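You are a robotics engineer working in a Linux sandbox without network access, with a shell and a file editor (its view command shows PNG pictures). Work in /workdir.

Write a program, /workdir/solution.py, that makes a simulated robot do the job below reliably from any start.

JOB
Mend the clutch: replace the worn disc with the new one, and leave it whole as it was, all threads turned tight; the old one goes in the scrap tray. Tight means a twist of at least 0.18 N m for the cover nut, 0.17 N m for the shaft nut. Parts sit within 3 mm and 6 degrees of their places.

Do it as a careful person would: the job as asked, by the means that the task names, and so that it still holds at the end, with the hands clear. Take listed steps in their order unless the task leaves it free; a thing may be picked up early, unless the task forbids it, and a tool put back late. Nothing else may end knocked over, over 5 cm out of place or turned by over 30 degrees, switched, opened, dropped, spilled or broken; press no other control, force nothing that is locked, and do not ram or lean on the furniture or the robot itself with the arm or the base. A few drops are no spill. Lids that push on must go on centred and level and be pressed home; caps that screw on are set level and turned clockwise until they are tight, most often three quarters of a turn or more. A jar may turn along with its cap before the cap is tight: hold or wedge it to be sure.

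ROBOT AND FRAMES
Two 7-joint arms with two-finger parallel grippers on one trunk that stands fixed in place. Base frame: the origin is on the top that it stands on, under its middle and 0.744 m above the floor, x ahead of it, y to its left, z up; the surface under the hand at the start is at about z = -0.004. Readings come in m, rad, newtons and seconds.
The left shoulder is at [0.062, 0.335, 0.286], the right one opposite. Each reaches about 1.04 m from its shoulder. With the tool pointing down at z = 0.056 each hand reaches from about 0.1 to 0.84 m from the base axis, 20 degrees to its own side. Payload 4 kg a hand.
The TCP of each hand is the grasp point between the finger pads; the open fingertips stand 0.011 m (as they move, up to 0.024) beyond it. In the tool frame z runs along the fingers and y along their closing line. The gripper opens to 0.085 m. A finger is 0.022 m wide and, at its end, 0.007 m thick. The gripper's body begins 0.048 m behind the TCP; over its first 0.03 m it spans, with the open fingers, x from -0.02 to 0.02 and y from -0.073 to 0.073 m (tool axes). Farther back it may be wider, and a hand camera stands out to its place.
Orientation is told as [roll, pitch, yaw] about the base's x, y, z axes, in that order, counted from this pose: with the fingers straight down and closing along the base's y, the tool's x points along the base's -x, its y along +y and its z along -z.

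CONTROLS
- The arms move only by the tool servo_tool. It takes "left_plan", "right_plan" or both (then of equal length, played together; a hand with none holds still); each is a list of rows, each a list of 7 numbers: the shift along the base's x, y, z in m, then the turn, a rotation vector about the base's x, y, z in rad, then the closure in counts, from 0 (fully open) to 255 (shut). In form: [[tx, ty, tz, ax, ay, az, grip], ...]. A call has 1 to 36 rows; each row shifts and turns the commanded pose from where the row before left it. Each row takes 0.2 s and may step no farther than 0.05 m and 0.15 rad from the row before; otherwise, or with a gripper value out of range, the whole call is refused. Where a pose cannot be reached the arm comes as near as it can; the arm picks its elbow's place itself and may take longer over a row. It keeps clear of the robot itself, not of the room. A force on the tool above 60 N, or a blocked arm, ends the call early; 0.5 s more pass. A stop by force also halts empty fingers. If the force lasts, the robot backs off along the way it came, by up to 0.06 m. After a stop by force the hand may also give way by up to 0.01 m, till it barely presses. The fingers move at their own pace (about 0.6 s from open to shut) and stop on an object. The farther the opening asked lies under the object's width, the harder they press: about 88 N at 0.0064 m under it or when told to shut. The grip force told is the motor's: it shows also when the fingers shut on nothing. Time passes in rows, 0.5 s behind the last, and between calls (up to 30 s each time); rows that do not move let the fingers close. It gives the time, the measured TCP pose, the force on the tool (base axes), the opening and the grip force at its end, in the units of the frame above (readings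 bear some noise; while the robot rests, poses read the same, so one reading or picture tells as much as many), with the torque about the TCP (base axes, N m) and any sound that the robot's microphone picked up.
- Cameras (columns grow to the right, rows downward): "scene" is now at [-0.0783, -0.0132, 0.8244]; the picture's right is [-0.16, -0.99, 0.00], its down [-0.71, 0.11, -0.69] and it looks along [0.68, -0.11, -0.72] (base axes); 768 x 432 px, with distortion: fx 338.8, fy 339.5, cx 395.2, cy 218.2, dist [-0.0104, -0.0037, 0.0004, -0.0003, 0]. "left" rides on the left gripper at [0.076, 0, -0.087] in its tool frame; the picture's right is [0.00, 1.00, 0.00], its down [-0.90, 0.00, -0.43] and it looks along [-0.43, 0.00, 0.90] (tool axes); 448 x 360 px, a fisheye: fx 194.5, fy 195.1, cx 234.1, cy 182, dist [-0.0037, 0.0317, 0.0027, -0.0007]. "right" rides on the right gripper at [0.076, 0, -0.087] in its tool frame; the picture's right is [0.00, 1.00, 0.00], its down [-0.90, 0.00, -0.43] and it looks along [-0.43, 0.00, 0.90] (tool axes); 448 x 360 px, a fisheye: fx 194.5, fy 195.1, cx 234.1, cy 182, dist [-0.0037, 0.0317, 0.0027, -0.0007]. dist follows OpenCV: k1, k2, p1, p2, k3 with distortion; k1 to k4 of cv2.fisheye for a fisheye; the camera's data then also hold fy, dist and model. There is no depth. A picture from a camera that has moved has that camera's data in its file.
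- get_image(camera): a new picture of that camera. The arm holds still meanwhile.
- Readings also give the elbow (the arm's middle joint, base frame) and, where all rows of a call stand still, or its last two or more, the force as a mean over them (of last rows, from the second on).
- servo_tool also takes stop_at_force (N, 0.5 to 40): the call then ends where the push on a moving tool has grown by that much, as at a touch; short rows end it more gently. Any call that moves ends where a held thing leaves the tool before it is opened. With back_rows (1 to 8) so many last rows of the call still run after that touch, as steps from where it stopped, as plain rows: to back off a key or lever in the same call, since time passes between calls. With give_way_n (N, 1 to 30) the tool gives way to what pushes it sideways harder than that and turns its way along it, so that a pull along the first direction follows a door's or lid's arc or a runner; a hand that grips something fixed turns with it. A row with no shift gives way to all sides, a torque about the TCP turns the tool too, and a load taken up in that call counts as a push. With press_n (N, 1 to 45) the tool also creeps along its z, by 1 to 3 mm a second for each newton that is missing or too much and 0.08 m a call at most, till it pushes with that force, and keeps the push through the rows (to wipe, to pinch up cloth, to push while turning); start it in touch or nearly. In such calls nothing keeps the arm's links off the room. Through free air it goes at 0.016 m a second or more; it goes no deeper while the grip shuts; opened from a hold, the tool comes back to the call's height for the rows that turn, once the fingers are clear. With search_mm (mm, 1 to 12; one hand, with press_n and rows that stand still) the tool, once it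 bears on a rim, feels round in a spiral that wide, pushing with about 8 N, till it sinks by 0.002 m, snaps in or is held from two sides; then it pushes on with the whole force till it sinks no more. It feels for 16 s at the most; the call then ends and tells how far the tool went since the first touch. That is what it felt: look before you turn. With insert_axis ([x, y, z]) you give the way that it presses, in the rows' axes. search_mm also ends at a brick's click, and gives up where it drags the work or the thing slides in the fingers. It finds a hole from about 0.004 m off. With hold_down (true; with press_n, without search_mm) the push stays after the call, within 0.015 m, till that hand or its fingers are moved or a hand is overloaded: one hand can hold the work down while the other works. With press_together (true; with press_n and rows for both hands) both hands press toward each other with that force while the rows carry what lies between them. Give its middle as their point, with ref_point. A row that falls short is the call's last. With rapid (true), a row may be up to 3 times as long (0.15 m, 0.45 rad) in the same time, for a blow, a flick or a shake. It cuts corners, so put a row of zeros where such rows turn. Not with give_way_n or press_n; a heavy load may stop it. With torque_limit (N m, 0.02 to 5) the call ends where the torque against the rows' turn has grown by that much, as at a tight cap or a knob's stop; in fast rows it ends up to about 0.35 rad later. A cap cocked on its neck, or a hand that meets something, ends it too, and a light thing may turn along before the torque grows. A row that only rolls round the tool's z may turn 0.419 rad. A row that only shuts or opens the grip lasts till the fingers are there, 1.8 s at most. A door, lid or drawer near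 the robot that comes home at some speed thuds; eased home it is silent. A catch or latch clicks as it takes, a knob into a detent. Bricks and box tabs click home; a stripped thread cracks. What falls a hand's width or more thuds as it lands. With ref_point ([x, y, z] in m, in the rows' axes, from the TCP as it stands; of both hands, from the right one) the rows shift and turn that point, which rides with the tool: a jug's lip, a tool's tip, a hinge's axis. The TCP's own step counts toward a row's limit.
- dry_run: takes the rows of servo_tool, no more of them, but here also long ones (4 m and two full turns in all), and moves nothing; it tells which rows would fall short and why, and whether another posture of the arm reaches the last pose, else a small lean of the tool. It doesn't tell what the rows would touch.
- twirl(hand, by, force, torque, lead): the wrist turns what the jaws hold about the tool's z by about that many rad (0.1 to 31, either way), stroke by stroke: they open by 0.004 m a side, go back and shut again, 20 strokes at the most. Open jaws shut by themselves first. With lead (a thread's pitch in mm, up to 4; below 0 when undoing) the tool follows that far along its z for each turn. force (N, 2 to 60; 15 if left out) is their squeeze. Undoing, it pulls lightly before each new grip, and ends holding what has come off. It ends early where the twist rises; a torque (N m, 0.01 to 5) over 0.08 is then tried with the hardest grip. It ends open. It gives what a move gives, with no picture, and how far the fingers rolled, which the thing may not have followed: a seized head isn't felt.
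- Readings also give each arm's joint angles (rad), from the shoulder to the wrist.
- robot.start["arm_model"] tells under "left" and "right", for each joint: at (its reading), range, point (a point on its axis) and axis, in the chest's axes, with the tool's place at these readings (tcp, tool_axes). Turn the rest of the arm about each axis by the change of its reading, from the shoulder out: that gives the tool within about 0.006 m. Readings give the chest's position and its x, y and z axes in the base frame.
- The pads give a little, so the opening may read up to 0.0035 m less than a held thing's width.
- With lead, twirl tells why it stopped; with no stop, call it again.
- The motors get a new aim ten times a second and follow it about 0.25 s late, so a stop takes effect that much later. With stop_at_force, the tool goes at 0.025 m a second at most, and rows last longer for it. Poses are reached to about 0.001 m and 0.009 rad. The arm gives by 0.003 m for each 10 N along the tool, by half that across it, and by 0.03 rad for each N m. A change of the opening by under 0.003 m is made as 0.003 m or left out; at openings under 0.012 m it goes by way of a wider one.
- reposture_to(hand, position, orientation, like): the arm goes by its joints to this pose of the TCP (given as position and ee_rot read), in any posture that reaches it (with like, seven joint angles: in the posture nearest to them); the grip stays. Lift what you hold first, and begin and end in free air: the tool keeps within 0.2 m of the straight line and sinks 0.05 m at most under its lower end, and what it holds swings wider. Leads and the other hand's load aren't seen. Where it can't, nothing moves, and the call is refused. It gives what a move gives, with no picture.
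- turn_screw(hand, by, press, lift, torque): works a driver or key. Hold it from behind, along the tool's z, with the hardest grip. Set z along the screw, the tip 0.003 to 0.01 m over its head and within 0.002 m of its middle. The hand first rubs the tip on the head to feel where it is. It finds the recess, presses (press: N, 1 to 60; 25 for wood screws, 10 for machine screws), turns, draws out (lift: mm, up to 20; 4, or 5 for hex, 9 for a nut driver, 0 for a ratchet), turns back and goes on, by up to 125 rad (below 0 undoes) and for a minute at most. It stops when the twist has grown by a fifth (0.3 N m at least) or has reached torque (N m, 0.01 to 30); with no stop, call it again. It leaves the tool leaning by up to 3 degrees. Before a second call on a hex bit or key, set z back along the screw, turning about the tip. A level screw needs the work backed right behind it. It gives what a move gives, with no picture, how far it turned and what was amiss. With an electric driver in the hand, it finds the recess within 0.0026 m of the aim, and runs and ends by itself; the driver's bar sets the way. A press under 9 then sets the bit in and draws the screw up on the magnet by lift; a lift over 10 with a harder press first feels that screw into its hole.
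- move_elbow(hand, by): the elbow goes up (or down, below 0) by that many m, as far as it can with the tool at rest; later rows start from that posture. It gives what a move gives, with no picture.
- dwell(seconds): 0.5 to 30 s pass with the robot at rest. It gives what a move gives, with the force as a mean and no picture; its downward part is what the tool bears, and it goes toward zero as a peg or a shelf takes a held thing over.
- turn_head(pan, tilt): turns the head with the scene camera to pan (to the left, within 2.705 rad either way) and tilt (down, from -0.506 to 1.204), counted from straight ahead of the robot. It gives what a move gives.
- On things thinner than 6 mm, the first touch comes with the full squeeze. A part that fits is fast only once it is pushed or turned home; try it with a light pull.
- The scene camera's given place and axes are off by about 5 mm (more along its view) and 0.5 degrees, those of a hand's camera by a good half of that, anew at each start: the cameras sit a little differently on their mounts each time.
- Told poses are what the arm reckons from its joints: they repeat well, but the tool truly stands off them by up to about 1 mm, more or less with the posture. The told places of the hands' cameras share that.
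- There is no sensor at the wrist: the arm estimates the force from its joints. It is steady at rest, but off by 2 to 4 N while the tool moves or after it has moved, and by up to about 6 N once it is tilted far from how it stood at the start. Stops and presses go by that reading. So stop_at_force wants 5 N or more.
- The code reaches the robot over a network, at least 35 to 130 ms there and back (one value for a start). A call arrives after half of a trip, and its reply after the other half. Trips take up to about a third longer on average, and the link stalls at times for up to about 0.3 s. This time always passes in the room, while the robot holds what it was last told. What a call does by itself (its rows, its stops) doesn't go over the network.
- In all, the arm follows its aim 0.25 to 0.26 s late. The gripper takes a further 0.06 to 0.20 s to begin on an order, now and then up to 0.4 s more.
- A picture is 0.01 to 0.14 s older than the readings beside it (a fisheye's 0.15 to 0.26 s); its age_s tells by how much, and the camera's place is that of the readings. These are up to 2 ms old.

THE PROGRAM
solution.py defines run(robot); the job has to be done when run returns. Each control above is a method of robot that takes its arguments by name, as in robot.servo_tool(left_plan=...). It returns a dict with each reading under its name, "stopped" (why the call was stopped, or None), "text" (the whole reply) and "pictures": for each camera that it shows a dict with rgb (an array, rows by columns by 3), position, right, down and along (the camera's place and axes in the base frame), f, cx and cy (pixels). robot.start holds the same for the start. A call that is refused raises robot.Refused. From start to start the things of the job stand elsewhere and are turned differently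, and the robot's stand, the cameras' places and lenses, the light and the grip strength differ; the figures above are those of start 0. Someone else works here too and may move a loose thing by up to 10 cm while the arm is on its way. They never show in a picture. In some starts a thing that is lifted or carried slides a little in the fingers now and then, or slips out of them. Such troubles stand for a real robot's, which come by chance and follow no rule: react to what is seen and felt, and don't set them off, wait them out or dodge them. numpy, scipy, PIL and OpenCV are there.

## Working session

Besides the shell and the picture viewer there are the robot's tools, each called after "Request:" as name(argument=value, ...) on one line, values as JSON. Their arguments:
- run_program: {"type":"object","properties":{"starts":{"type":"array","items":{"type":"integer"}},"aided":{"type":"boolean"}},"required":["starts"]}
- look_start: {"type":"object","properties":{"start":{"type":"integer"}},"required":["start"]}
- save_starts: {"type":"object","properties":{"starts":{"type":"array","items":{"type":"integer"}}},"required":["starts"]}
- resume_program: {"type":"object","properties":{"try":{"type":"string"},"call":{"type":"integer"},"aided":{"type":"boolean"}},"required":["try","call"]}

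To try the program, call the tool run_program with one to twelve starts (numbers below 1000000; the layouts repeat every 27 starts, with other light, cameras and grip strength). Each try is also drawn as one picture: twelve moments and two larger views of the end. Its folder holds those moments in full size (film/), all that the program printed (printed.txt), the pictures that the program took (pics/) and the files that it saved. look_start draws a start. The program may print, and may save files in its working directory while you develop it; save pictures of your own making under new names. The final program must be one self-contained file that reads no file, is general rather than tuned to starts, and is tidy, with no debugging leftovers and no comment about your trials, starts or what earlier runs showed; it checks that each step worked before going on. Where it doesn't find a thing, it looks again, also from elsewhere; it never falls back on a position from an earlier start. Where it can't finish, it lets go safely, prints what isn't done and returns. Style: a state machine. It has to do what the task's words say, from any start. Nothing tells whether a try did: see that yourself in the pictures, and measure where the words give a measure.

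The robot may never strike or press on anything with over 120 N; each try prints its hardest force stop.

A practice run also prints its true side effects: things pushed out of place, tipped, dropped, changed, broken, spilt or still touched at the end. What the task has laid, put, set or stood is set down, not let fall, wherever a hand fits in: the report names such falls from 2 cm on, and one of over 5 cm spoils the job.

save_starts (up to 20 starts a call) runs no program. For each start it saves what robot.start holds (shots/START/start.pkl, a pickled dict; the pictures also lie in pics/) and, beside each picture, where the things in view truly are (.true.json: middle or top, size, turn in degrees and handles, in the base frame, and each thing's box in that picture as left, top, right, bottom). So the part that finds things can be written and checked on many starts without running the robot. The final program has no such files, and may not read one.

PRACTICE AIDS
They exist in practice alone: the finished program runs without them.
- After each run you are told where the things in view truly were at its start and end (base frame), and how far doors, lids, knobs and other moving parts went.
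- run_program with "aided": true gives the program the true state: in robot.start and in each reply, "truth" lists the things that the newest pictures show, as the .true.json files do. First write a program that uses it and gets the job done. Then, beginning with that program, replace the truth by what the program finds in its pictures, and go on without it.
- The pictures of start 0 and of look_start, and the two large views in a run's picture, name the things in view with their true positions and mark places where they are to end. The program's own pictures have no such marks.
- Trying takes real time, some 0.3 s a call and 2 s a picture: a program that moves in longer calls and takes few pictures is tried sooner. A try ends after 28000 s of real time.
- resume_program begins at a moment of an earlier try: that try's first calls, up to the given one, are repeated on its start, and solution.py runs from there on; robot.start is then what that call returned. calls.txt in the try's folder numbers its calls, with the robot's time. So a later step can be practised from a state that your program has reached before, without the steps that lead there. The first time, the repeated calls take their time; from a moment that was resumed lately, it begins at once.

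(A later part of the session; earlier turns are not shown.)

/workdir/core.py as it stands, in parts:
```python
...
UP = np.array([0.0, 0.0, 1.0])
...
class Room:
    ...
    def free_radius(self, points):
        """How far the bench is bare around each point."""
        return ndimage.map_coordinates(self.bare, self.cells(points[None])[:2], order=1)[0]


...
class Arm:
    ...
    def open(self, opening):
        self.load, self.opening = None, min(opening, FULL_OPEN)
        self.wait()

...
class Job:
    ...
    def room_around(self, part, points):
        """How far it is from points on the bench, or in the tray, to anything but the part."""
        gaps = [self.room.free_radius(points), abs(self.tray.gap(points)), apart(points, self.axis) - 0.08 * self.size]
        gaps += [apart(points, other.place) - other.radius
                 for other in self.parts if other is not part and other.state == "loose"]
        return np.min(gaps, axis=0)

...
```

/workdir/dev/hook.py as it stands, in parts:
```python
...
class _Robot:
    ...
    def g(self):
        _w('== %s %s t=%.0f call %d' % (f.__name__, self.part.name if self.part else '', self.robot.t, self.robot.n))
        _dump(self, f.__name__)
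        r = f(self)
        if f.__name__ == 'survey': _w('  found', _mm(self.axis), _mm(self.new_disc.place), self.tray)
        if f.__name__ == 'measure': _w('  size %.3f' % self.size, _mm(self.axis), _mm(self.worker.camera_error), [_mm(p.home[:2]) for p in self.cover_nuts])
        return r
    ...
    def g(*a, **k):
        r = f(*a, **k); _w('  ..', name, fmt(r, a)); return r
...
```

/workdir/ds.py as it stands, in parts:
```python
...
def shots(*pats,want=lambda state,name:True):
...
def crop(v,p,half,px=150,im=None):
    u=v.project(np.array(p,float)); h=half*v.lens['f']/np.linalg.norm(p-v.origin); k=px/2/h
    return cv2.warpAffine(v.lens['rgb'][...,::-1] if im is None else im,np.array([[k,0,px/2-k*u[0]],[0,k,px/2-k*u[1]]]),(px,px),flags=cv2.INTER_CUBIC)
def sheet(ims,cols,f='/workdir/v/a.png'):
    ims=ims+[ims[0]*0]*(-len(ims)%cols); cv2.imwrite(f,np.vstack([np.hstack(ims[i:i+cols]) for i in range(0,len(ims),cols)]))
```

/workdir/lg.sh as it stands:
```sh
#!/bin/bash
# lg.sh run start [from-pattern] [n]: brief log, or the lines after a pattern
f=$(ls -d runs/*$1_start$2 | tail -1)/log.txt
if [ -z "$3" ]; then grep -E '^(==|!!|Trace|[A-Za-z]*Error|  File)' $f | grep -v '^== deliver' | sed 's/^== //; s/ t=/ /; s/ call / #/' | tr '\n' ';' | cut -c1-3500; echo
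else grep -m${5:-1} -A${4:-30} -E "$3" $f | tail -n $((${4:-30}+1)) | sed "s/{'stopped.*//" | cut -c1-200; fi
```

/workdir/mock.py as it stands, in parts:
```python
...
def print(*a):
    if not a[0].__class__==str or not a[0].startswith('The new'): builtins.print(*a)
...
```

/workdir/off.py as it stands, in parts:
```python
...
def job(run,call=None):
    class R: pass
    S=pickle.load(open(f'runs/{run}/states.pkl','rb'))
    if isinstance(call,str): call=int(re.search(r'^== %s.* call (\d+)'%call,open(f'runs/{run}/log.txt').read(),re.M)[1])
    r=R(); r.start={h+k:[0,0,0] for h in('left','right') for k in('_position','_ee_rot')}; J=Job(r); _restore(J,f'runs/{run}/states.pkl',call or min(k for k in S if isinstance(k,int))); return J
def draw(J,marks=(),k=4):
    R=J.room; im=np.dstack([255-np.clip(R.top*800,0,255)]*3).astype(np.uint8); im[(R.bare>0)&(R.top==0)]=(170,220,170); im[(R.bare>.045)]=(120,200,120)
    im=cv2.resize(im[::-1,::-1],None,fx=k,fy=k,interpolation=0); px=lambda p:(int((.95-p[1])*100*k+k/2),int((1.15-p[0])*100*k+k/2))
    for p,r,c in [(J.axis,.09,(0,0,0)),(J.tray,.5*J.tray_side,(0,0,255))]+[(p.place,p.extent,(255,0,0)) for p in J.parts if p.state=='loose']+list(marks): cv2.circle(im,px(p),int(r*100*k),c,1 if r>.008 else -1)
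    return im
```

```bash
cd /workdir && ./lg.sh 023 33 | cut -c1-2500; ./lg.sh 023 33 '^== fit spring' 90
```

```text
survey  0 #0;measure  80 #52;take_off shaft nut 124 #78;park shaft nut 269 #141;take_off pulley 286 #150;park pulley 298 #160;take_off spacer 309 #168;park spacer 323 #178;take_off cover nut 334 #186;park cover nut 446 #238;take_off cover nut 464 #248;park cover nut 597 #307;take_off cover 612 #317;park cover 628 #327;take_off spring 638 #335;park spring 652 #345;take_off worn disc 662 #353;park worn disc 676 #362;pick_up worn disc 691 #370;!! pick_up worn disc: the fingers did not find it;recover worn disc 718 #382;search worn disc 721 #385;pick_up worn disc 732 #398;scrap worn disc 745 #410;pick_up new disc 758 #423;fit new disc 785 #437;pick_up spring 802 #447;fit spring 816 #459;!! fit spring: it slipped out of the fingers;recover spring 819 #461;take_off spring 821 #464;!! take_off spring: the fingers did not find it;recover spring 830 #470;search spring 834 #473;pick_up spring 853 #494;!! pick_up spring: it is not where it was;recover spring 863 #499;search spring 865 #501;pick_up spring 896 #530;!! pick_up spring: it is not where it was;recover spring 906 #535;search spring 909 #537;pick_up spring 936 #566;!! pick_up spring: the right arm could not go on;recover spring 951 #574;pick_up spring 952 #576;!! pick_up spring: the fingers did not find it;recover spring 967 #587;search spring 970 #590;pick_up spring 1002 #623;!! pick_up spring: the right arm could not go on;recover spring 1016 #631;!! recover spring: the right arm could not go on;recover spring 1017 #632;pick_up spring 1019 #634;!! pick_up spring: the right arm could not go on;give_up spring 1031 #641;!! Not done: the spring is not fitted; the cover is not fitted; the cover nut is not fitted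; the cover nut is not fitted; the spacer is not fitted; the pulley is not fitted; the shaft nut is not fitted;!! give_up spring: the right arm could not go on;

== fit spring t=816 call 459
#460 r z151.2 > [872.5 -239.8 192.9] F1,0,-1 Tz0.04 w23.6 g90 T[880 -238 165] y86 t1
#461 r [-204.2 7.3 0.2] r0.05 > [670.6 -232.9 192.5] F2,2,-0 Tz-0.07 w16.1 g0 T[1012 -221 -7] y-180 t90 stopped in row 6: the held thing left the tool {'heard': 'thud'}
!! fit spring: it slipped out of the fingers
== recover spring t=819 call 461
#462 r > [670.3 -232.7 192.3] F2,2,-1 Tz-0.08 w36.0 g0 T[1180 -219 -436] y-180 t90 {'heard': 'thud'}
#463 r > [670.3 -232.7 192.2] F2,2,-1 Tz-0.08 w36.0 g0 T[1251 -219 -657] y2 t90 {'heard': 'thud, thud'}
#464 r z0.1 > [670.3 -232.7 192.2] F2,2,-1 Tz-0.07 w36.0 g0 T[1313 -299 -739] y-136 t88 {'heard': 'thud'}
== take_off spring t=821 call 464
#465 r > [670.3 -232.7 192.2] F2,2,-1 Tz-0.08 w39.1 g0 T[1428 -222 -750] y-145 t90
#466 r [-1.6 0.2 0.1] r-0.00 > [669.3 -232.7 193.1] F1,0,-1 Tz-0.06 w39.1 g0 T[1487 -181 -748] y-145 t90
#467 r z-24.6 > [668.8 -232.4 168.7] F2,0,-1 Tz0.04 w39.1 g0 T[1522 -157 -750] y35 t90
#468 r z-91.8 stop_a=7.0> [669.4 -232.8 76.8] F2,1,-0 Tz0.15 w39.1 g0 T[1533 -149 -747] y35 t90
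#469 r > [669.4 -232.9 76.7] F2,1,-1 Tz0.15 w16.1 g0
#470 r > [669.4 -232.8 76.8] F2,1,-1 Tz0.15 w16.1 g0
!! take_off spring: the fingers did not find it
== recover spring t=830 call 470
#471 r > [669.4 -232.8 76.8] F2,1,-1 Tz0.14 w36.0 g0
#472 r z29.8 > [668.7 -232.5 106.8] F2,1,-2 Tz0.06 w36.0 g0
#473 r z61.6 > [669.3 -232.9 168.2] F2,1,-1 Tz-0.02 w36.0 g0
== search spring t=834 call 473
#474 r > [669.3 -233.4 167.9] F1,1,-2 Tz-0.11 w85.3 g0
#475 r z191.8 > [669.0 -233.1 360.4] F2,1,-2 Tz-0.08 w85.3 g0
#476 r [7.8 -68.6 -0.2] r-0.11 > [676.6 -301.1 359.9] F2,1,-1 Tz-0.01 w85.3 g0
#477 r > [676.6 -301.3 360.6] F2,1,-1 Tz-0.02 w85.3 g0
#478 pic 39 right
  .. match_rings [778.7 -657.3 -5.7] 0.73
#479 r > [676.5 -301.3 360.6] F2,1,-1 Tz-0.02 w85.3 g0
#480 r [0.0 139.9 0.0] r0.22 > [677.3 -161.1 360.2] F0,1,0 Tz0.06 w85.3 g0
#481 r > [676.9 -161.1 360.3] F1,1,0 Tz0.07 w85.3 g0
#482 pic 40 right
  .. match_rings [805.7 -702.3 -5.7] 0.69
#483 r > [676.9 -161.1 360.3] F1,1,0 Tz0.07 w85.3 g0
#484 r [-120.1 -70.1 -0.1] r-0.07 > [555.9 -231.4 359.9] F2,1,-0 Tz-0.05 w85.3 g0
#485 r > [556.4 -231.1 359.6] F2,1,-0 Tz-0.05 w85.3 g0
#486 pic 41 right
  .. match_rings [778.7 -657.3 -5.7] 0.69
#487 r > [556.3 -231.1 359.6] F2,1,-0 Tz-0.05 w85.3 g0
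#488 r [240.2 0.0 0.0] r-0.07 > [796.1 -231.2 360.2] F1,0,-1 Tz0.07 w85.3 g0
#489 r > [796.0 -231.2 360.0] F1,0,-1 Tz0.07 w85.3 g0
#490 pic 42 right
  .. match_rings [778.7 -657.3 -5.7] 0.71
#491 r > [796.1 -231.2 360.1] F1,0,-1 Tz0.08 w85.3 g0
#492 r [-119.8 -250.0 -0.1] r-0.37 > [676.2 -481.3 359.3] F2,2,-1 Tz-0.20 w85.3 g0
#493 r > [676.4 -481.5 359.5] F1,1,-1 Tz-0.21 w85.3 g0
#494 pic 43 right
  .. match_rings [778.7 -657.3 -5.7] 0.76
== pick_up spring t=853 call 494
  .. route (0.105, 'right', 0.47, None)
#495 r > [676.5 -481.5 359.4] F1,1,-1 Tz-0.19 w85.3 g0
#496 r [93.4 -172.1 0.3] r-0.19 > [770.2 -653.7 360.3] F2,0,-1 Tz-0.06 w85.3 g0
#497 r [1.5 -0.6 -282.5] > [771.5 -654.1 77.3] F2,1,-1 Tz-0.08 w85.3 g0
#498 r > [771.4 -654.1 77.0] F1,1,-1 Tz-0.05 w85.3 g0
#499 pic 44 right
  .. match_rings [794.7 -651.3 -5.7] 0.55
!! pick_up spring: it is not where it was
== recover spring t=863 call 499
#500 r z30.2 > [772.2 -654.2 107.7] F1,1,0 Tz-0.12 w85.3 g0
#501 r > [772.2 -654.3 107.2] F1,1,-0 Tz-0.12 w85.3 g0
== search spring t=865 call 501
#502 r > [772.2 -654.3 107.3] F1,1,-0 Tz-0.12 w85.3 g0
#503 r [-1.7 0.7 252.6] > [769.4 -653.0 360.3] F2,0,-1 Tz-0.05 w85.3 g0
#504 r [8.9 -74.0 -0.1] r-0.08 > [778.1 -726.9 360.8] F2,1,-2 Tz-0.15 w85.3 g0
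#505 r > [778.3 -727.7 360.6] F1,2,0 Tz-0.19 w85.3 g0
#506 pic 45 right
  .. match_rings [841.7 -849.3 -5.7] 0.48
#507 r > [778.4 -727.6 360.7] F1,2,0 Tz-0.19 w85.3 g0
#508 r [0.2 139.9 -0.4] r0.16 > [779.4 -586.6 360.5] F1,2,-0 Tz-0.14 w85.3 g0
#509 r > [778.7 -587.6 360.3] F1,2,-0 Tz-0.17 w85.3 g0
#510 pic 46 right
  .. match_rings [841.7 -849.3 -5.7] 0.50
#511 r > [778.7 -587.6 360.0] F1,2,-0 Tz-0.15 w85.3 g0
#512 r [-120.2 -70.2 -0.2] r-0.16 > [660.5 -656.3 360.2] F1,0,-0 Tz-0.09 w85.3 g0
#513 r > [658.7 -657.8 359.9] F1,1,-0 Tz-0.14 w85.3 g0
#514 pic 47 right
  .. match_rings [778.7 -657.3 -5.7] 0.57
#515 r > [658.7 -657.8 360.0] F1,1,-0 Tz-0.14 w85.3 g0
#516 r [169.6 26.7 -0.1] r0.13 > [828.3 -631.8 358.7] F1,1,0 Tz-0.10 w85.3 g0
#517 r > [828.0 -631.0 359.6] F2,0,0 Tz-0.09 w85.3 g0
#518 pic 48 right
  .. match_rings [778.7 -657.3 -5.7] 0.57
#519 r > [828.0 -631.0 359.7] F2,0,0 Tz-0.09 w85.3 g0
#520 r [-77.3 -151.5 0.6] r-0.21 > [751.2 -781.7 359.8] F0,1,-0 Tz-0.21 w85.3 g0
#521 r > [751.3 -782.6 360.1] F1,1,-0 Tz-0.18 w85.3 g0
#522 pic 49 right
  .. match_rings [778.7 -657.3 -5.7] 0.57
#523 r > [751.3 -782.5 360.1] F0,1,-0 Tz-0.18 w85.3 g0
#524 r [27.4 374.8 0.1] r0.47 > [778.0 -407.2 360.9] F2,1,-0 Tz-0.13 w85.3 g0
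#525 r > [778.4 -407.6 360.6] F2,1,-0 Tz-0.14 w85.3 g0
#526 pic 50 right
  .. match_rings [778.7 -657.3 -5.7] 0.57
```

```bash
cd /workdir && for f in runs/01[5-9]*/log.txt runs/02*/log.txt; do if grep -q 'slipped out' $f; then echo "--- $f"; grep -m1 -B4 -A3 'slipped out' $f | grep -v '^==\|seen_in\|pic ' | sed "s/Tz[-0-9.]* //; s/: the held thing left the tool//" | cut -c1-150; fi; done
```

```text
--- runs/015_start0/log.txt
  .. route ('right', 0.47, None)
#384 r z149.5 > [761.9 -43.8 161.7] F3,-0,-2 w18.5 g0 T[770 -38 -4] y178 t0 stopped in row 4 {'stopped in row 4 (right hand)': 'the held thing left th
!! fit new disc: it slipped out of the fingers
#385 r > [762.1 -43.6 161.4] F3,-0,-0 w37.2 g0
#386 r z30.0 > [762.2 -44.0 192.0] F3,-1,-2 w37.2 g0
--- runs/017_start45/log.txt
  .. route (0.0, 'right', 0.0, None)
#723 r z158.4 > [661.8 -646.4 206.6] F1,-1,0 w31.3 g40 T[661 -647 179] y-159 t0
#724 r [19.6 339.5 -0.4] r0.53 > [694.4 -475.7 205.6] F1,0,-1 w23.9 g0 T[630 -677 0] y90 t180 stopped in row 5 {'heard': 'thud'}
!! fit shaft nut: it slipped out of the fingers
#725 r > [694.2 -475.9 206.0] F1,-0,-0 w43.2 g0
#726 r z30.0 > [693.9 -475.7 235.7] F1,-1,-1 w43.2 g0
--- runs/020_start35/log.txt
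#307 r > [656.3 -318.5 100.7] F1,0,0 w40.4 g95
#309 r z95.8 stop_a=25> [656.3 -318.5 150.5] F0,1,-1 w32.4 g0 T[655 -318 41] y83 t0 stopped in row 11
!! take_off cover: it slipped out of the fingers
#310 r > [656.2 -318.6 150.3] F0,1,-1 w52.4 g0
#311 r z30.0 > [655.7 -318.4 180.5] F-0,2,0 w52.8 g0
--- runs/020_start49/log.txt
#353 r > [657.5 -286.9 65.6] F1,-1,1 w31.2 g70
#355 r z112.5 stop_a=25> [657.3 -286.5 117.0] F1,-0,-1 w23.1 g0 T[665 -284 31] y91 t0 stopped in row 11
!! take_off worn disc: it slipped out of the fingers
#356 r > [657.4 -286.5 117.1] F1,-0,-1 w43.1 g0
#357 r z30.0 > [657.0 -287.2 147.2] F0,-0,-2 w43.1 g0
--- runs/020_start53/log.txt
  .. route (0.0, 'right', 0.3, None)
#733 r z155.0 > [842.4 -407.1 195.9] F-1,2,-1 w46.3 g0 T[850 -408 -5] y109 t0 stopped in row 4 {'heard': 'thud'}
!! fit pulley: it slipped out of the fingers
#734 r > [842.3 -407.2 195.9] F-2,0,0 w67.6 g0
#735 r [-5.5 0.5 30.0] > [836.7 -407.1 225.7] F-1,1,-2 w67.6 g0
--- runs/023_start33/log.txt
  .. route (0.0, 'right', 0.47, None)
#460 r z151.2 > [872.5 -239.8 192.9] F1,0,-1 w23.6 g90 T[880 -238 165] y86 t1
#461 r [-204.2 7.3 0.2] r0.05 > [670.6 -232.9 192.5] F2,2,-0 w16.1 g0 T[1012 -221 -7] y-180 t90 stopped in row 6 {'heard': 'thud'}
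!! fit spring: it slipped out of the fingers
#462 r > [670.3 -232.7 192.3] F2,2,-1 w36.0 g0 T[1180 -219 -436] y-180 t90 {'heard': 'thud'}
#463 r > [670.3 -232.7 192.2] F2,2,-1 w36.0 g0 T[1251 -219 -657] y2 t90 {'heard': 'thud, thud'}
--- runs/023_start36/log.txt
  .. route (0.0, 'right', 0.0, None)
#474 r z151.9 > [679.4 -441.0 224.1] F0,-0,-1 w33.2 g0 T[680 -442 -8] y85 t0 stopped in row 4 {'heard': 'thud'}
!! fit cover: it slipped out of the fingers
#475 r > [679.7 -441.0 224.5] F1,-1,0 w52.8 g0
#476 r z30.0 > [679.6 -441.1 254.3] F0,-2,0 w52.8 g0
--- runs/023_start49/log.txt
  .. route (0.0, 'right', 0.0, None)
#739 r z232.4 > [640.4 -601.2 275.8] F0,-2,0 w23.5 g0 T[823 -563 -4] y10 t19 stopped in row 6 {'heard': 'thud'}
!! fit shaft nut: it slipped out of the fingers
#740 r > [640.6 -601.2 276.3] F1,-2,-0 w43.1 g0 T[837 -554 -4] y27 t0
#741 r z30.0 > [640.2 -600.6 305.4] F1,-1,0 w43.1 g0
--- runs/023_start50/log.txt
#333 r > [666.0 -255.1 107.1] F1,-1,0 w42.8 g77
#335 r z100.3 stop_a=25> [665.8 -255.3 193.5] F1,0,1 w34.0 g1 T[665 -256 64] y90 t1 stopped in row 18
!! take_off cover: it slipped out of the fingers
#336 r > [666.0 -255.3 193.1] F1,0,1 w54.1 g0
#337 r z17.6 > [665.5 -255.0 210.9] F0,-1,1 w54.1 g0
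```

```bash
cd /workdir && cat off.py; grep -n "could not go on" -B2 runs/023_start33/log.txt | cut -c1-260 | head -30
```

```text
"""restore a Job offline: J=job('020_start50',384); draw(J)"""
import os,pickle,re
os.chdir('/tmp'); exec(open('/workdir/core.py').read()); _h=open('/workdir/dev/hook.py').read(); import pickle as _pk
exec(_h[_h.index('def _restore'):_h.index('_room_init =')]); os.chdir('/workdir')
def job(run,call=None):
    class R: pass
    S=pickle.load(open(f'runs/{run}/states.pkl','rb'))
    if isinstance(call,str): call=int(re.search(r'^== %s.* call (\d+)'%call,open(f'runs/{run}/log.txt').read(),re.M)[1])
    r=R(); r.start={h+k:[0,0,0] for h in('left','right') for k in('_position','_ee_rot')}; J=Job(r); _restore(J,f'runs/{run}/states.pkl',call or min(k for k in S if isinstance(k,int))); return J
def draw(J,marks=(),k=4):
    R=J.room; im=np.dstack([255-np.clip(R.top*800,0,255)]*3).astype(np.uint8); im[(R.bare>0)&(R.top==0)]=(170,220,170); im[(R.bare>.045)]=(120,200,120)
    im=cv2.resize(im[::-1,::-1],None,fx=k,fy=k,interpolation=0); px=lambda p:(int((.95-p[1])*100*k+k/2),int((1.15-p[0])*100*k+k/2))
    for p,r,c in [(J.axis,.09,(0,0,0)),(J.tray,.5*J.tray_side,(0,0,255))]+[(p.place,p.extent,(255,0,0)) for p in J.parts if p.state=='loose']+list(marks): cv2.circle(im,px(p),int(r*100*k),c,1 if r>.008 else -1)
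    return im
709-#573 r > [798.4 -651.4 79.6] F0,0,3 Tz-0.17 w42.5 g22
710-#574 r [-5.4 -11.8 -27.9] r-0.02 > [794.2 -664.7 64.9] F-0,1,2 Tz-0.04 w40.3 g9 stopped in row 1: the held thing left the tool
711:!! pick_up spring: the right arm could not go on
--
787-#630 r > [801.8 -659.8 76.6] F2,0,-0 Tz-0.28 w36.9 g35
788-#631 r [-13.1 -7.7 -27.7] r-0.02 > [799.1 -666.6 74.8] F5,3,19 Tz-0.29 w36.3 g30
789:!! pick_up spring: the right arm could not go on
790-== recover spring t=1016 call 631
791-#632 r z30.0 r-0.01 > [788.4 -668.0 79.1] F0,2,-1 Tz-0.24 w35.7 g19
792:!! recover spring: the right arm could not go on
--
805-#640 r > [794.8 -664.8 82.6] F-1,-0,5 Tz-0.17 w39.1 g55
806-#641 r [-11.1 -2.3 -28.4] r-0.01 > [792.1 -665.8 82.2] F-3,4,30 Tz-0.21 w39.1 g54
807:!! pick_up spring: the right arm could not go on
--
810-#642 r > [791.6 -665.4 81.9] F1,1,-1 Tz-0.19 w51.5 g0
811-#643 r [-2.1 0.6 30.0] r-0.02 > [782.4 -666.2 79.4] F1,2,-0 Tz-0.13 w51.5 g0
812:!! give_up spring: the right arm could not go on
```

```bash
cd /workdir && sed -i 's/(J.tray,.5\*J.tray_side/(J.tray.middle,.5*J.tray.side/' off.py && python3 - <<'E'
exec(open('off.py').read())
J=job('023_start33','search spring')
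p=np.array([.7787,-.6573,-.0057]); print(J.room.free_radius(p), J.room_around(J.part,p))
im=draw(J,[(p,.005,(0,0,255))])
v=J.views[0]; a=cv2.resize(v.lens['rgb'][...,::-1],(im.shape[1],430))
cv2.imwrite('v/a.png',np.vstack([im,a]))
E
```

```text
0.00035100000000003477 0.00035100000000003477
```

View /workdir/v/a.png

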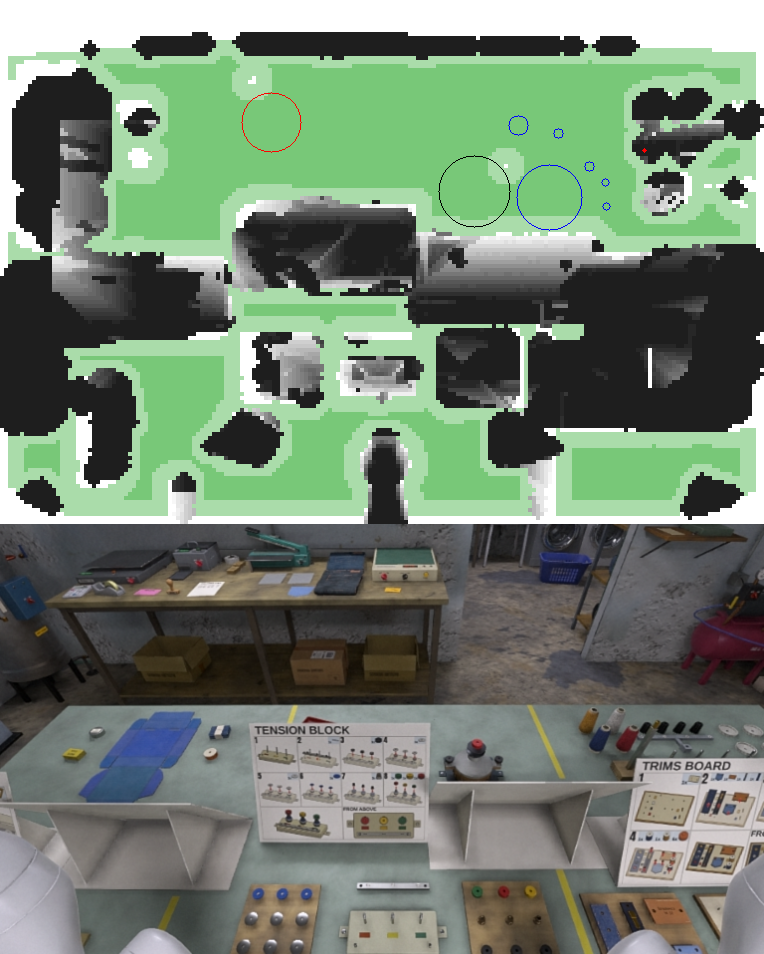

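```bash
cd /workdir && python3 - <<'E'
import glob,re,collections
H=collections.defaultdict(list)
for f in sorted(glob.glob('runs/02[03]*/log.txt')):
    for blk in re.split(r'^== ',open(f).read(),flags=re.M)[1:]:
        h=blk.split(' t=')[0]
        if h.split()[0] in('fit','park','scrap'):
            z=[float(m[1]) for m in re.finditer(r'> \[\S+ \S+ (\S+)\].* g(\d\d+)',blk)]
            if z: H[h].append(int(max(z)))
for k,v in sorted(H.items()): print(k,sorted(v))
E
./lg.sh 023 35 '^== pick_up worn disc' 45 | cut -c1-150
```

```text
fit cover [220, 222, 224, 225, 225, 227, 228, 230, 233, 235, 235, 257, 261, 265, 379, 391]
fit cover nut [170, 172, 174, 176, 176, 179, 182, 182, 185, 189, 196, 198, 199, 200, 200, 201, 202, 203, 204, 205, 207, 207, 209, 209, 209, 210, 214, 264, 329, 344, 359, 365]
fit new disc [194, 196, 198, 198, 199, 199, 202, 203, 205, 206, 208, 208, 209, 211, 350, 353, 363]
fit pulley [187, 188, 191, 192, 192, 194, 195, 197, 199, 199, 199, 200, 204, 346, 356]
fit shaft nut [189, 192, 194, 194, 194, 197, 198, 199, 201, 202, 202, 206, 307, 337, 347]
fit spacer [187, 190, 191, 193, 194, 196, 197, 197, 200, 200, 201, 202, 202, 206, 357]
fit spring [188, 190, 192, 193, 193, 195, 195, 196, 198, 199, 200, 202, 202, 203, 205, 347, 356]
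park cover [215, 216, 219, 219, 221, 222, 228, 230, 230, 230, 244, 248, 251, 251, 256, 256, 259, 374, 387]
park cover nut [94, 105, 152, 172, 175, 175, 176, 178, 178, 179, 180, 181, 182, 182, 184, 196, 198, 201, 201, 201, 201, 202, 202, 205, 205, 206, 206, 207, 207, 209, 248, 252, 252, 256, 260, 331, 346, 355, 355, 385]
park new disc [80, 81, 86, 88, 357, 384, 410, 419, 419, 419, 419, 420, 420, 420, 422]
park pulley [206, 208, 210, 211, 211, 212, 213, 213, 214, 216, 218, 218, 219, 220, 221, 221, 221, 224, 342, 349]
park shaft nut [81, 189, 207, 210, 211, 211, 212, 212, 213, 216, 218, 219, 220, 220, 221, 221, 224, 270, 275, 341, 382]
park spacer [77, 79, 208, 210, 212, 213, 213, 215, 215, 215, 215, 217, 218, 219, 221, 221, 222, 222, 222, 223, 227, 352]
park spring [208, 211, 213, 213, 213, 215, 215, 216, 217, 219, 221, 221, 223, 223, 223, 223, 226, 343, 353]
park worn disc [82, 109, 215, 219, 220, 220, 224]
scrap worn disc [80, 83, 83, 84, 84, 214, 218, 220, 221, 226, 227, 227, 228, 229, 230, 231, 259, 348]
== pick_up worn disc t=645 call 351
  .. route (0.0, 'left', 0.38, None)
#352 r [-50.8 -21.7 360.6] > [741.5 -44.6 420.2] F2,1,0 Tz0.18 w43.9 g0
#353 r [-463.4 -774.0 -0.1] r-1.55 > [278.5 -818.8 420.5] F2,1,-0 Tz-0.04 w43.9 g0
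#354 l > [279.1 818.6 420.1] F1,-0,-1 Tz-0.07 w85.2 g0
#355 l [419.5 -789.9 0.2] r-1.60 > [698.5 28.2 419.1] F2,1,-1 Tz-0.18 w85.2 g0
#356 l [96.1 -46.2 -334.6] > [794.1 -18.1 85.2] F1,1,-0 Tz-0.22 w85.2 g0
#357 l > [794.5 -18.4 84.5] F1,1,-1 Tz-0.22 w85.2 g0
#358 pic 26 left
  .. match_rings [801.5 -22.1 -3.6] 1.20
  .. find [800.4 -21.6 -3.6] edge 0.41
#359 l > [794.5 -18.3 84.5] F1,1,-1 Tz-0.22 w45.1 g0
#360 l [0.9 -1.4 -30.2] > [796.5 -19.4 57.6] F3,0,0 Tz-0.25 w45.1 g0 T[765 1 -4] y104 t0
#361 l z-24.9 stop_a=7.0> [795.5 -19.2 28.6] F2,1,-2 Tz-0.20 w45.1 g0 T[738 17 -4] y104 t0
#362 l > [795.5 -19.2 29.0] F2,1,-2 Tz-0.17 w21.1 g0
#363 l > [795.5 -19.2 29.0] F2,1,-2 Tz-0.17 w21.1 g0
!! pick_up worn disc: the fingers did not find it
== recover worn disc t=672 call 363
#364 l > [795.5 -19.2 29.0] F2,1,-2 Tz-0.17 w41.5 g0
#365 l z28.7 > [794.6 -19.5 57.8] F2,2,-1 Tz-0.38 w41.3 g0
#366 l z1.1 > [794.9 -19.3 59.1] F2,2,-1 Tz-0.21 w41.3 g0
== search worn disc t=675 call 366
#367 l > [794.9 -19.4 59.1] F2,2,-1 Tz-0.22 w84.8 g0
#368 l [-62.7 30.4 300.5] > [732.0 11.4 358.6] F2,-0,-2 Tz-0.19 w84.8 g0
#369 l [41.2 -87.4 0.7] r-0.07 > [773.6 -76.4 360.0] F3,-0,-2 Tz-0.39 w84.8 g0
#370 l > [773.7 -76.2 360.3] F3,0,-2 Tz-0.41 w84.8 g0
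#371 pic 27 left
  .. match_rings [740.4 14.4 -3.6] 0.92
#372 l > [773.7 -76.2 360.2] F3,0,-2 Tz-0.42 w84.8 g0
#373 l [26.9 124.5 0.0] r0.15 > [800.7 49.0 360.4] F-0,-1,-2 Tz-0.26 w84.8 g0
#374 l > [800.6 48.6 359.8] F0,-1,-2 Tz-0.28 w84.8 g0
#375 pic 28 left
  .. match_rings [740.4 14.4 -3.6] 0.92
== pick_up worn disc t=684 call 375
  .. route (0.027, 'right', 0.2, '[760.0 -100.0 -3.6]')
#376 l [-4.4 1.5 59.8] > [795.6 49.8 419.7] F4,-2,1 Tz0.04 w84.8 g0
#377 l [-517.5 768.8 0.1] r1.52 > [278.0 818.3 420.2] F2,0,0 Tz-0.20 w84.8 g0
#378 l move_elbow> [278.4 818.2 420.6] F2,0,0 Tz-0.14 w84.8 g0
#379 r > [278.7 -818.6 420.5] F2,2,-1 Tz-0.05 w85.2 g0
#380 r [353.4 777.3 -0.3] r1.62 > [632.0 -41.1 420.1] F2,0,1 Tz0.10 w85.2 g0
#381 r [107.0 55.0 -335.8] > [739.5 13.1 85.4] F1,1,1 Tz0.01 w85.2 g0
#382 r > [738.7 13.6 84.5] F1,1,1 Tz0.06 w85.2 g0
#383 pic 29 right
  .. match_rings [738.4 16.4 -3.6] 1.20
  .. find [738.2 16.3 -3.6] edge 0.54
#384 r > [738.7 13.6 84.5] F1,1,1 Tz0.02 w45.1 g0
```

```bash
cd /workdir && python3 - <<'E'
import glob,re,collections
for f in sorted(glob.glob('runs/02[03]*/log.txt')):
    for blk in re.split(r'^== ',open(f).read(),flags=re.M)[1:]:
        h=blk.split(' t=')[0]
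        if h.split()[0] in('fit','park','scrap'):
            z=[(m[1],*[int(float(x)) for x in m.groups()[1:4]]) for m in re.finditer(r'#\d+ (\w) .*> \[(\S+) (\S+) (\S+)\].* g(\d\d+)',blk)]
            if z and max(p[3] for p in z)>262: print(f[5:16],h,z[0],z[-1][1:3],max(p[3] for p in z))
E
```

```text
020_start38 park new disc ('l', 832, 231, 357) (394, 87) 357
020_start38 fit new disc ('r', 392, 84, 48) (674, -250) 350
020_start44 park shaft nut ('r', 703, -289, 155) (102, -869) 382
020_start44 park cover nut ('r', 695, -215, 94) (103, -810) 346
020_start44 fit cover nut ('r', 102, -811, 344) (696, -216) 344
020_start44 fit shaft nut ('r', 103, -869, 337) (703, -289) 337
020_start47 park cover nut ('r', 655, -371, 102) (558, -653) 355
020_start50 park new disc ('l', 824, 278, 49) (168, -72) 384
020_start50 park new disc ('l', 168, -72, 420) (934, 308) 422
020_start50 park new disc ('l', 931, 310, 406) (166, -75) 410
020_start50 park new disc ('l', 166, -74, 419) (166, -74) 419
020_start50 park new disc ('l', 166, -74, 420) (166, -74) 420
020_start50 park new disc ('l', 165, -74, 419) (165, -74) 419
020_start50 park new disc ('l', 166, -75, 420) (166, -75) 420
020_start50 park new disc ('l', 165, -74, 419) (165, -74) 419
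020_start50 park new disc ('l', 166, -75, 419) (166, -75) 419
020_start50 park new disc ('l', 166, -75, 420) (166, -75) 420
023_start45 fit cover ('r', 709, -494, 264) (681, -308) 265
023_start48 park shaft nut ('l', 312, 399, 339) (380, 740) 341
023_start48 park pulley ('l', 311, 401, 342) (220, -237) 342
023_start48 park cover nut ('l', 307, 324, 331) (219, 60) 331
023_start48 park cover ('l', 312, 397, 374) (300, 600) 374
023_start48 park spring ('l', 308, 405, 343) (892, 181) 343
023_start48 scrap worn disc ('l', 309, 405, 348) (165, -70) 348
023_start48 fit new disc ('l', 191, 144, 353) (309, 404) 353
023_start48 fit spring ('l', 893, 180, 45) (311, 404) 347
023_start48 fit cover ('l', 300, 600, 379) (313, 398) 379
023_start48 fit cover nut ('l', 218, 60, 329) (307, 323) 329
023_start48 fit pulley ('l', 218, -236, 346) (312, 400) 346
023_start48 fit shaft nut ('l', 379, 741, 46) (313, 398) 347
023_start49 park shaft nut ('r', 664, -283, 168) (640, -600) 270
023_start49 park cover nut ('r', 664, -363, 103) (600, -640) 355
023_start49 fit cover nut ('r', 598, -638, 358) (665, -362) 359
023_start52 park shaft nut ('r', 262, 259, 173) (200, -59) 275
023_start52 park pulley ('r', 261, 256, 349) (857, -340) 349
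023_start52 park spacer ('r', 261, 256, 352) (856, -439) 352
023_start52 park cover nut ('r', 270, 180, 109) (380, -420) 385
023_start52 park cover ('r', 252, 229, 387) (400, -560) 387
023_start52 park spring ('r', 260, 251, 353) (893, -181) 353
023_start52 fit new disc ('r', 194, -164, 363) (260, 252) 363
023_start52 fit spring ('r', 826, -192, 355) (260, 252) 356
023_start52 fit cover ('r', 400, -560, 81) (261, 258) 391
023_start52 fit cover nut ('r', 380, -419, 365) (270, 180) 365
023_start52 fit cover nut ('r', 138, -79, 264) (254, 338) 264
023_start52 fit spacer ('r', 773, -427, 356) (261, 256) 357
023_start52 fit pulley ('r', 780, -339, 353) (261, 257) 356
023_start52 fit shaft nut ('r', 200, -58, 306) (262, 259) 307
```

```bash
cd /workdir && python3 - <<'E'
exec(open('ds.py').read())
V=list(shots('023_start35',want=lambda s,n:s in('measure','search')))
ims=[crop(v,v.axis+.05*UP,.14,380) for v in (V[0],V[1],V[-2],V[-1])]
sheet(ims,2)
E
```

```text
(no output)
```

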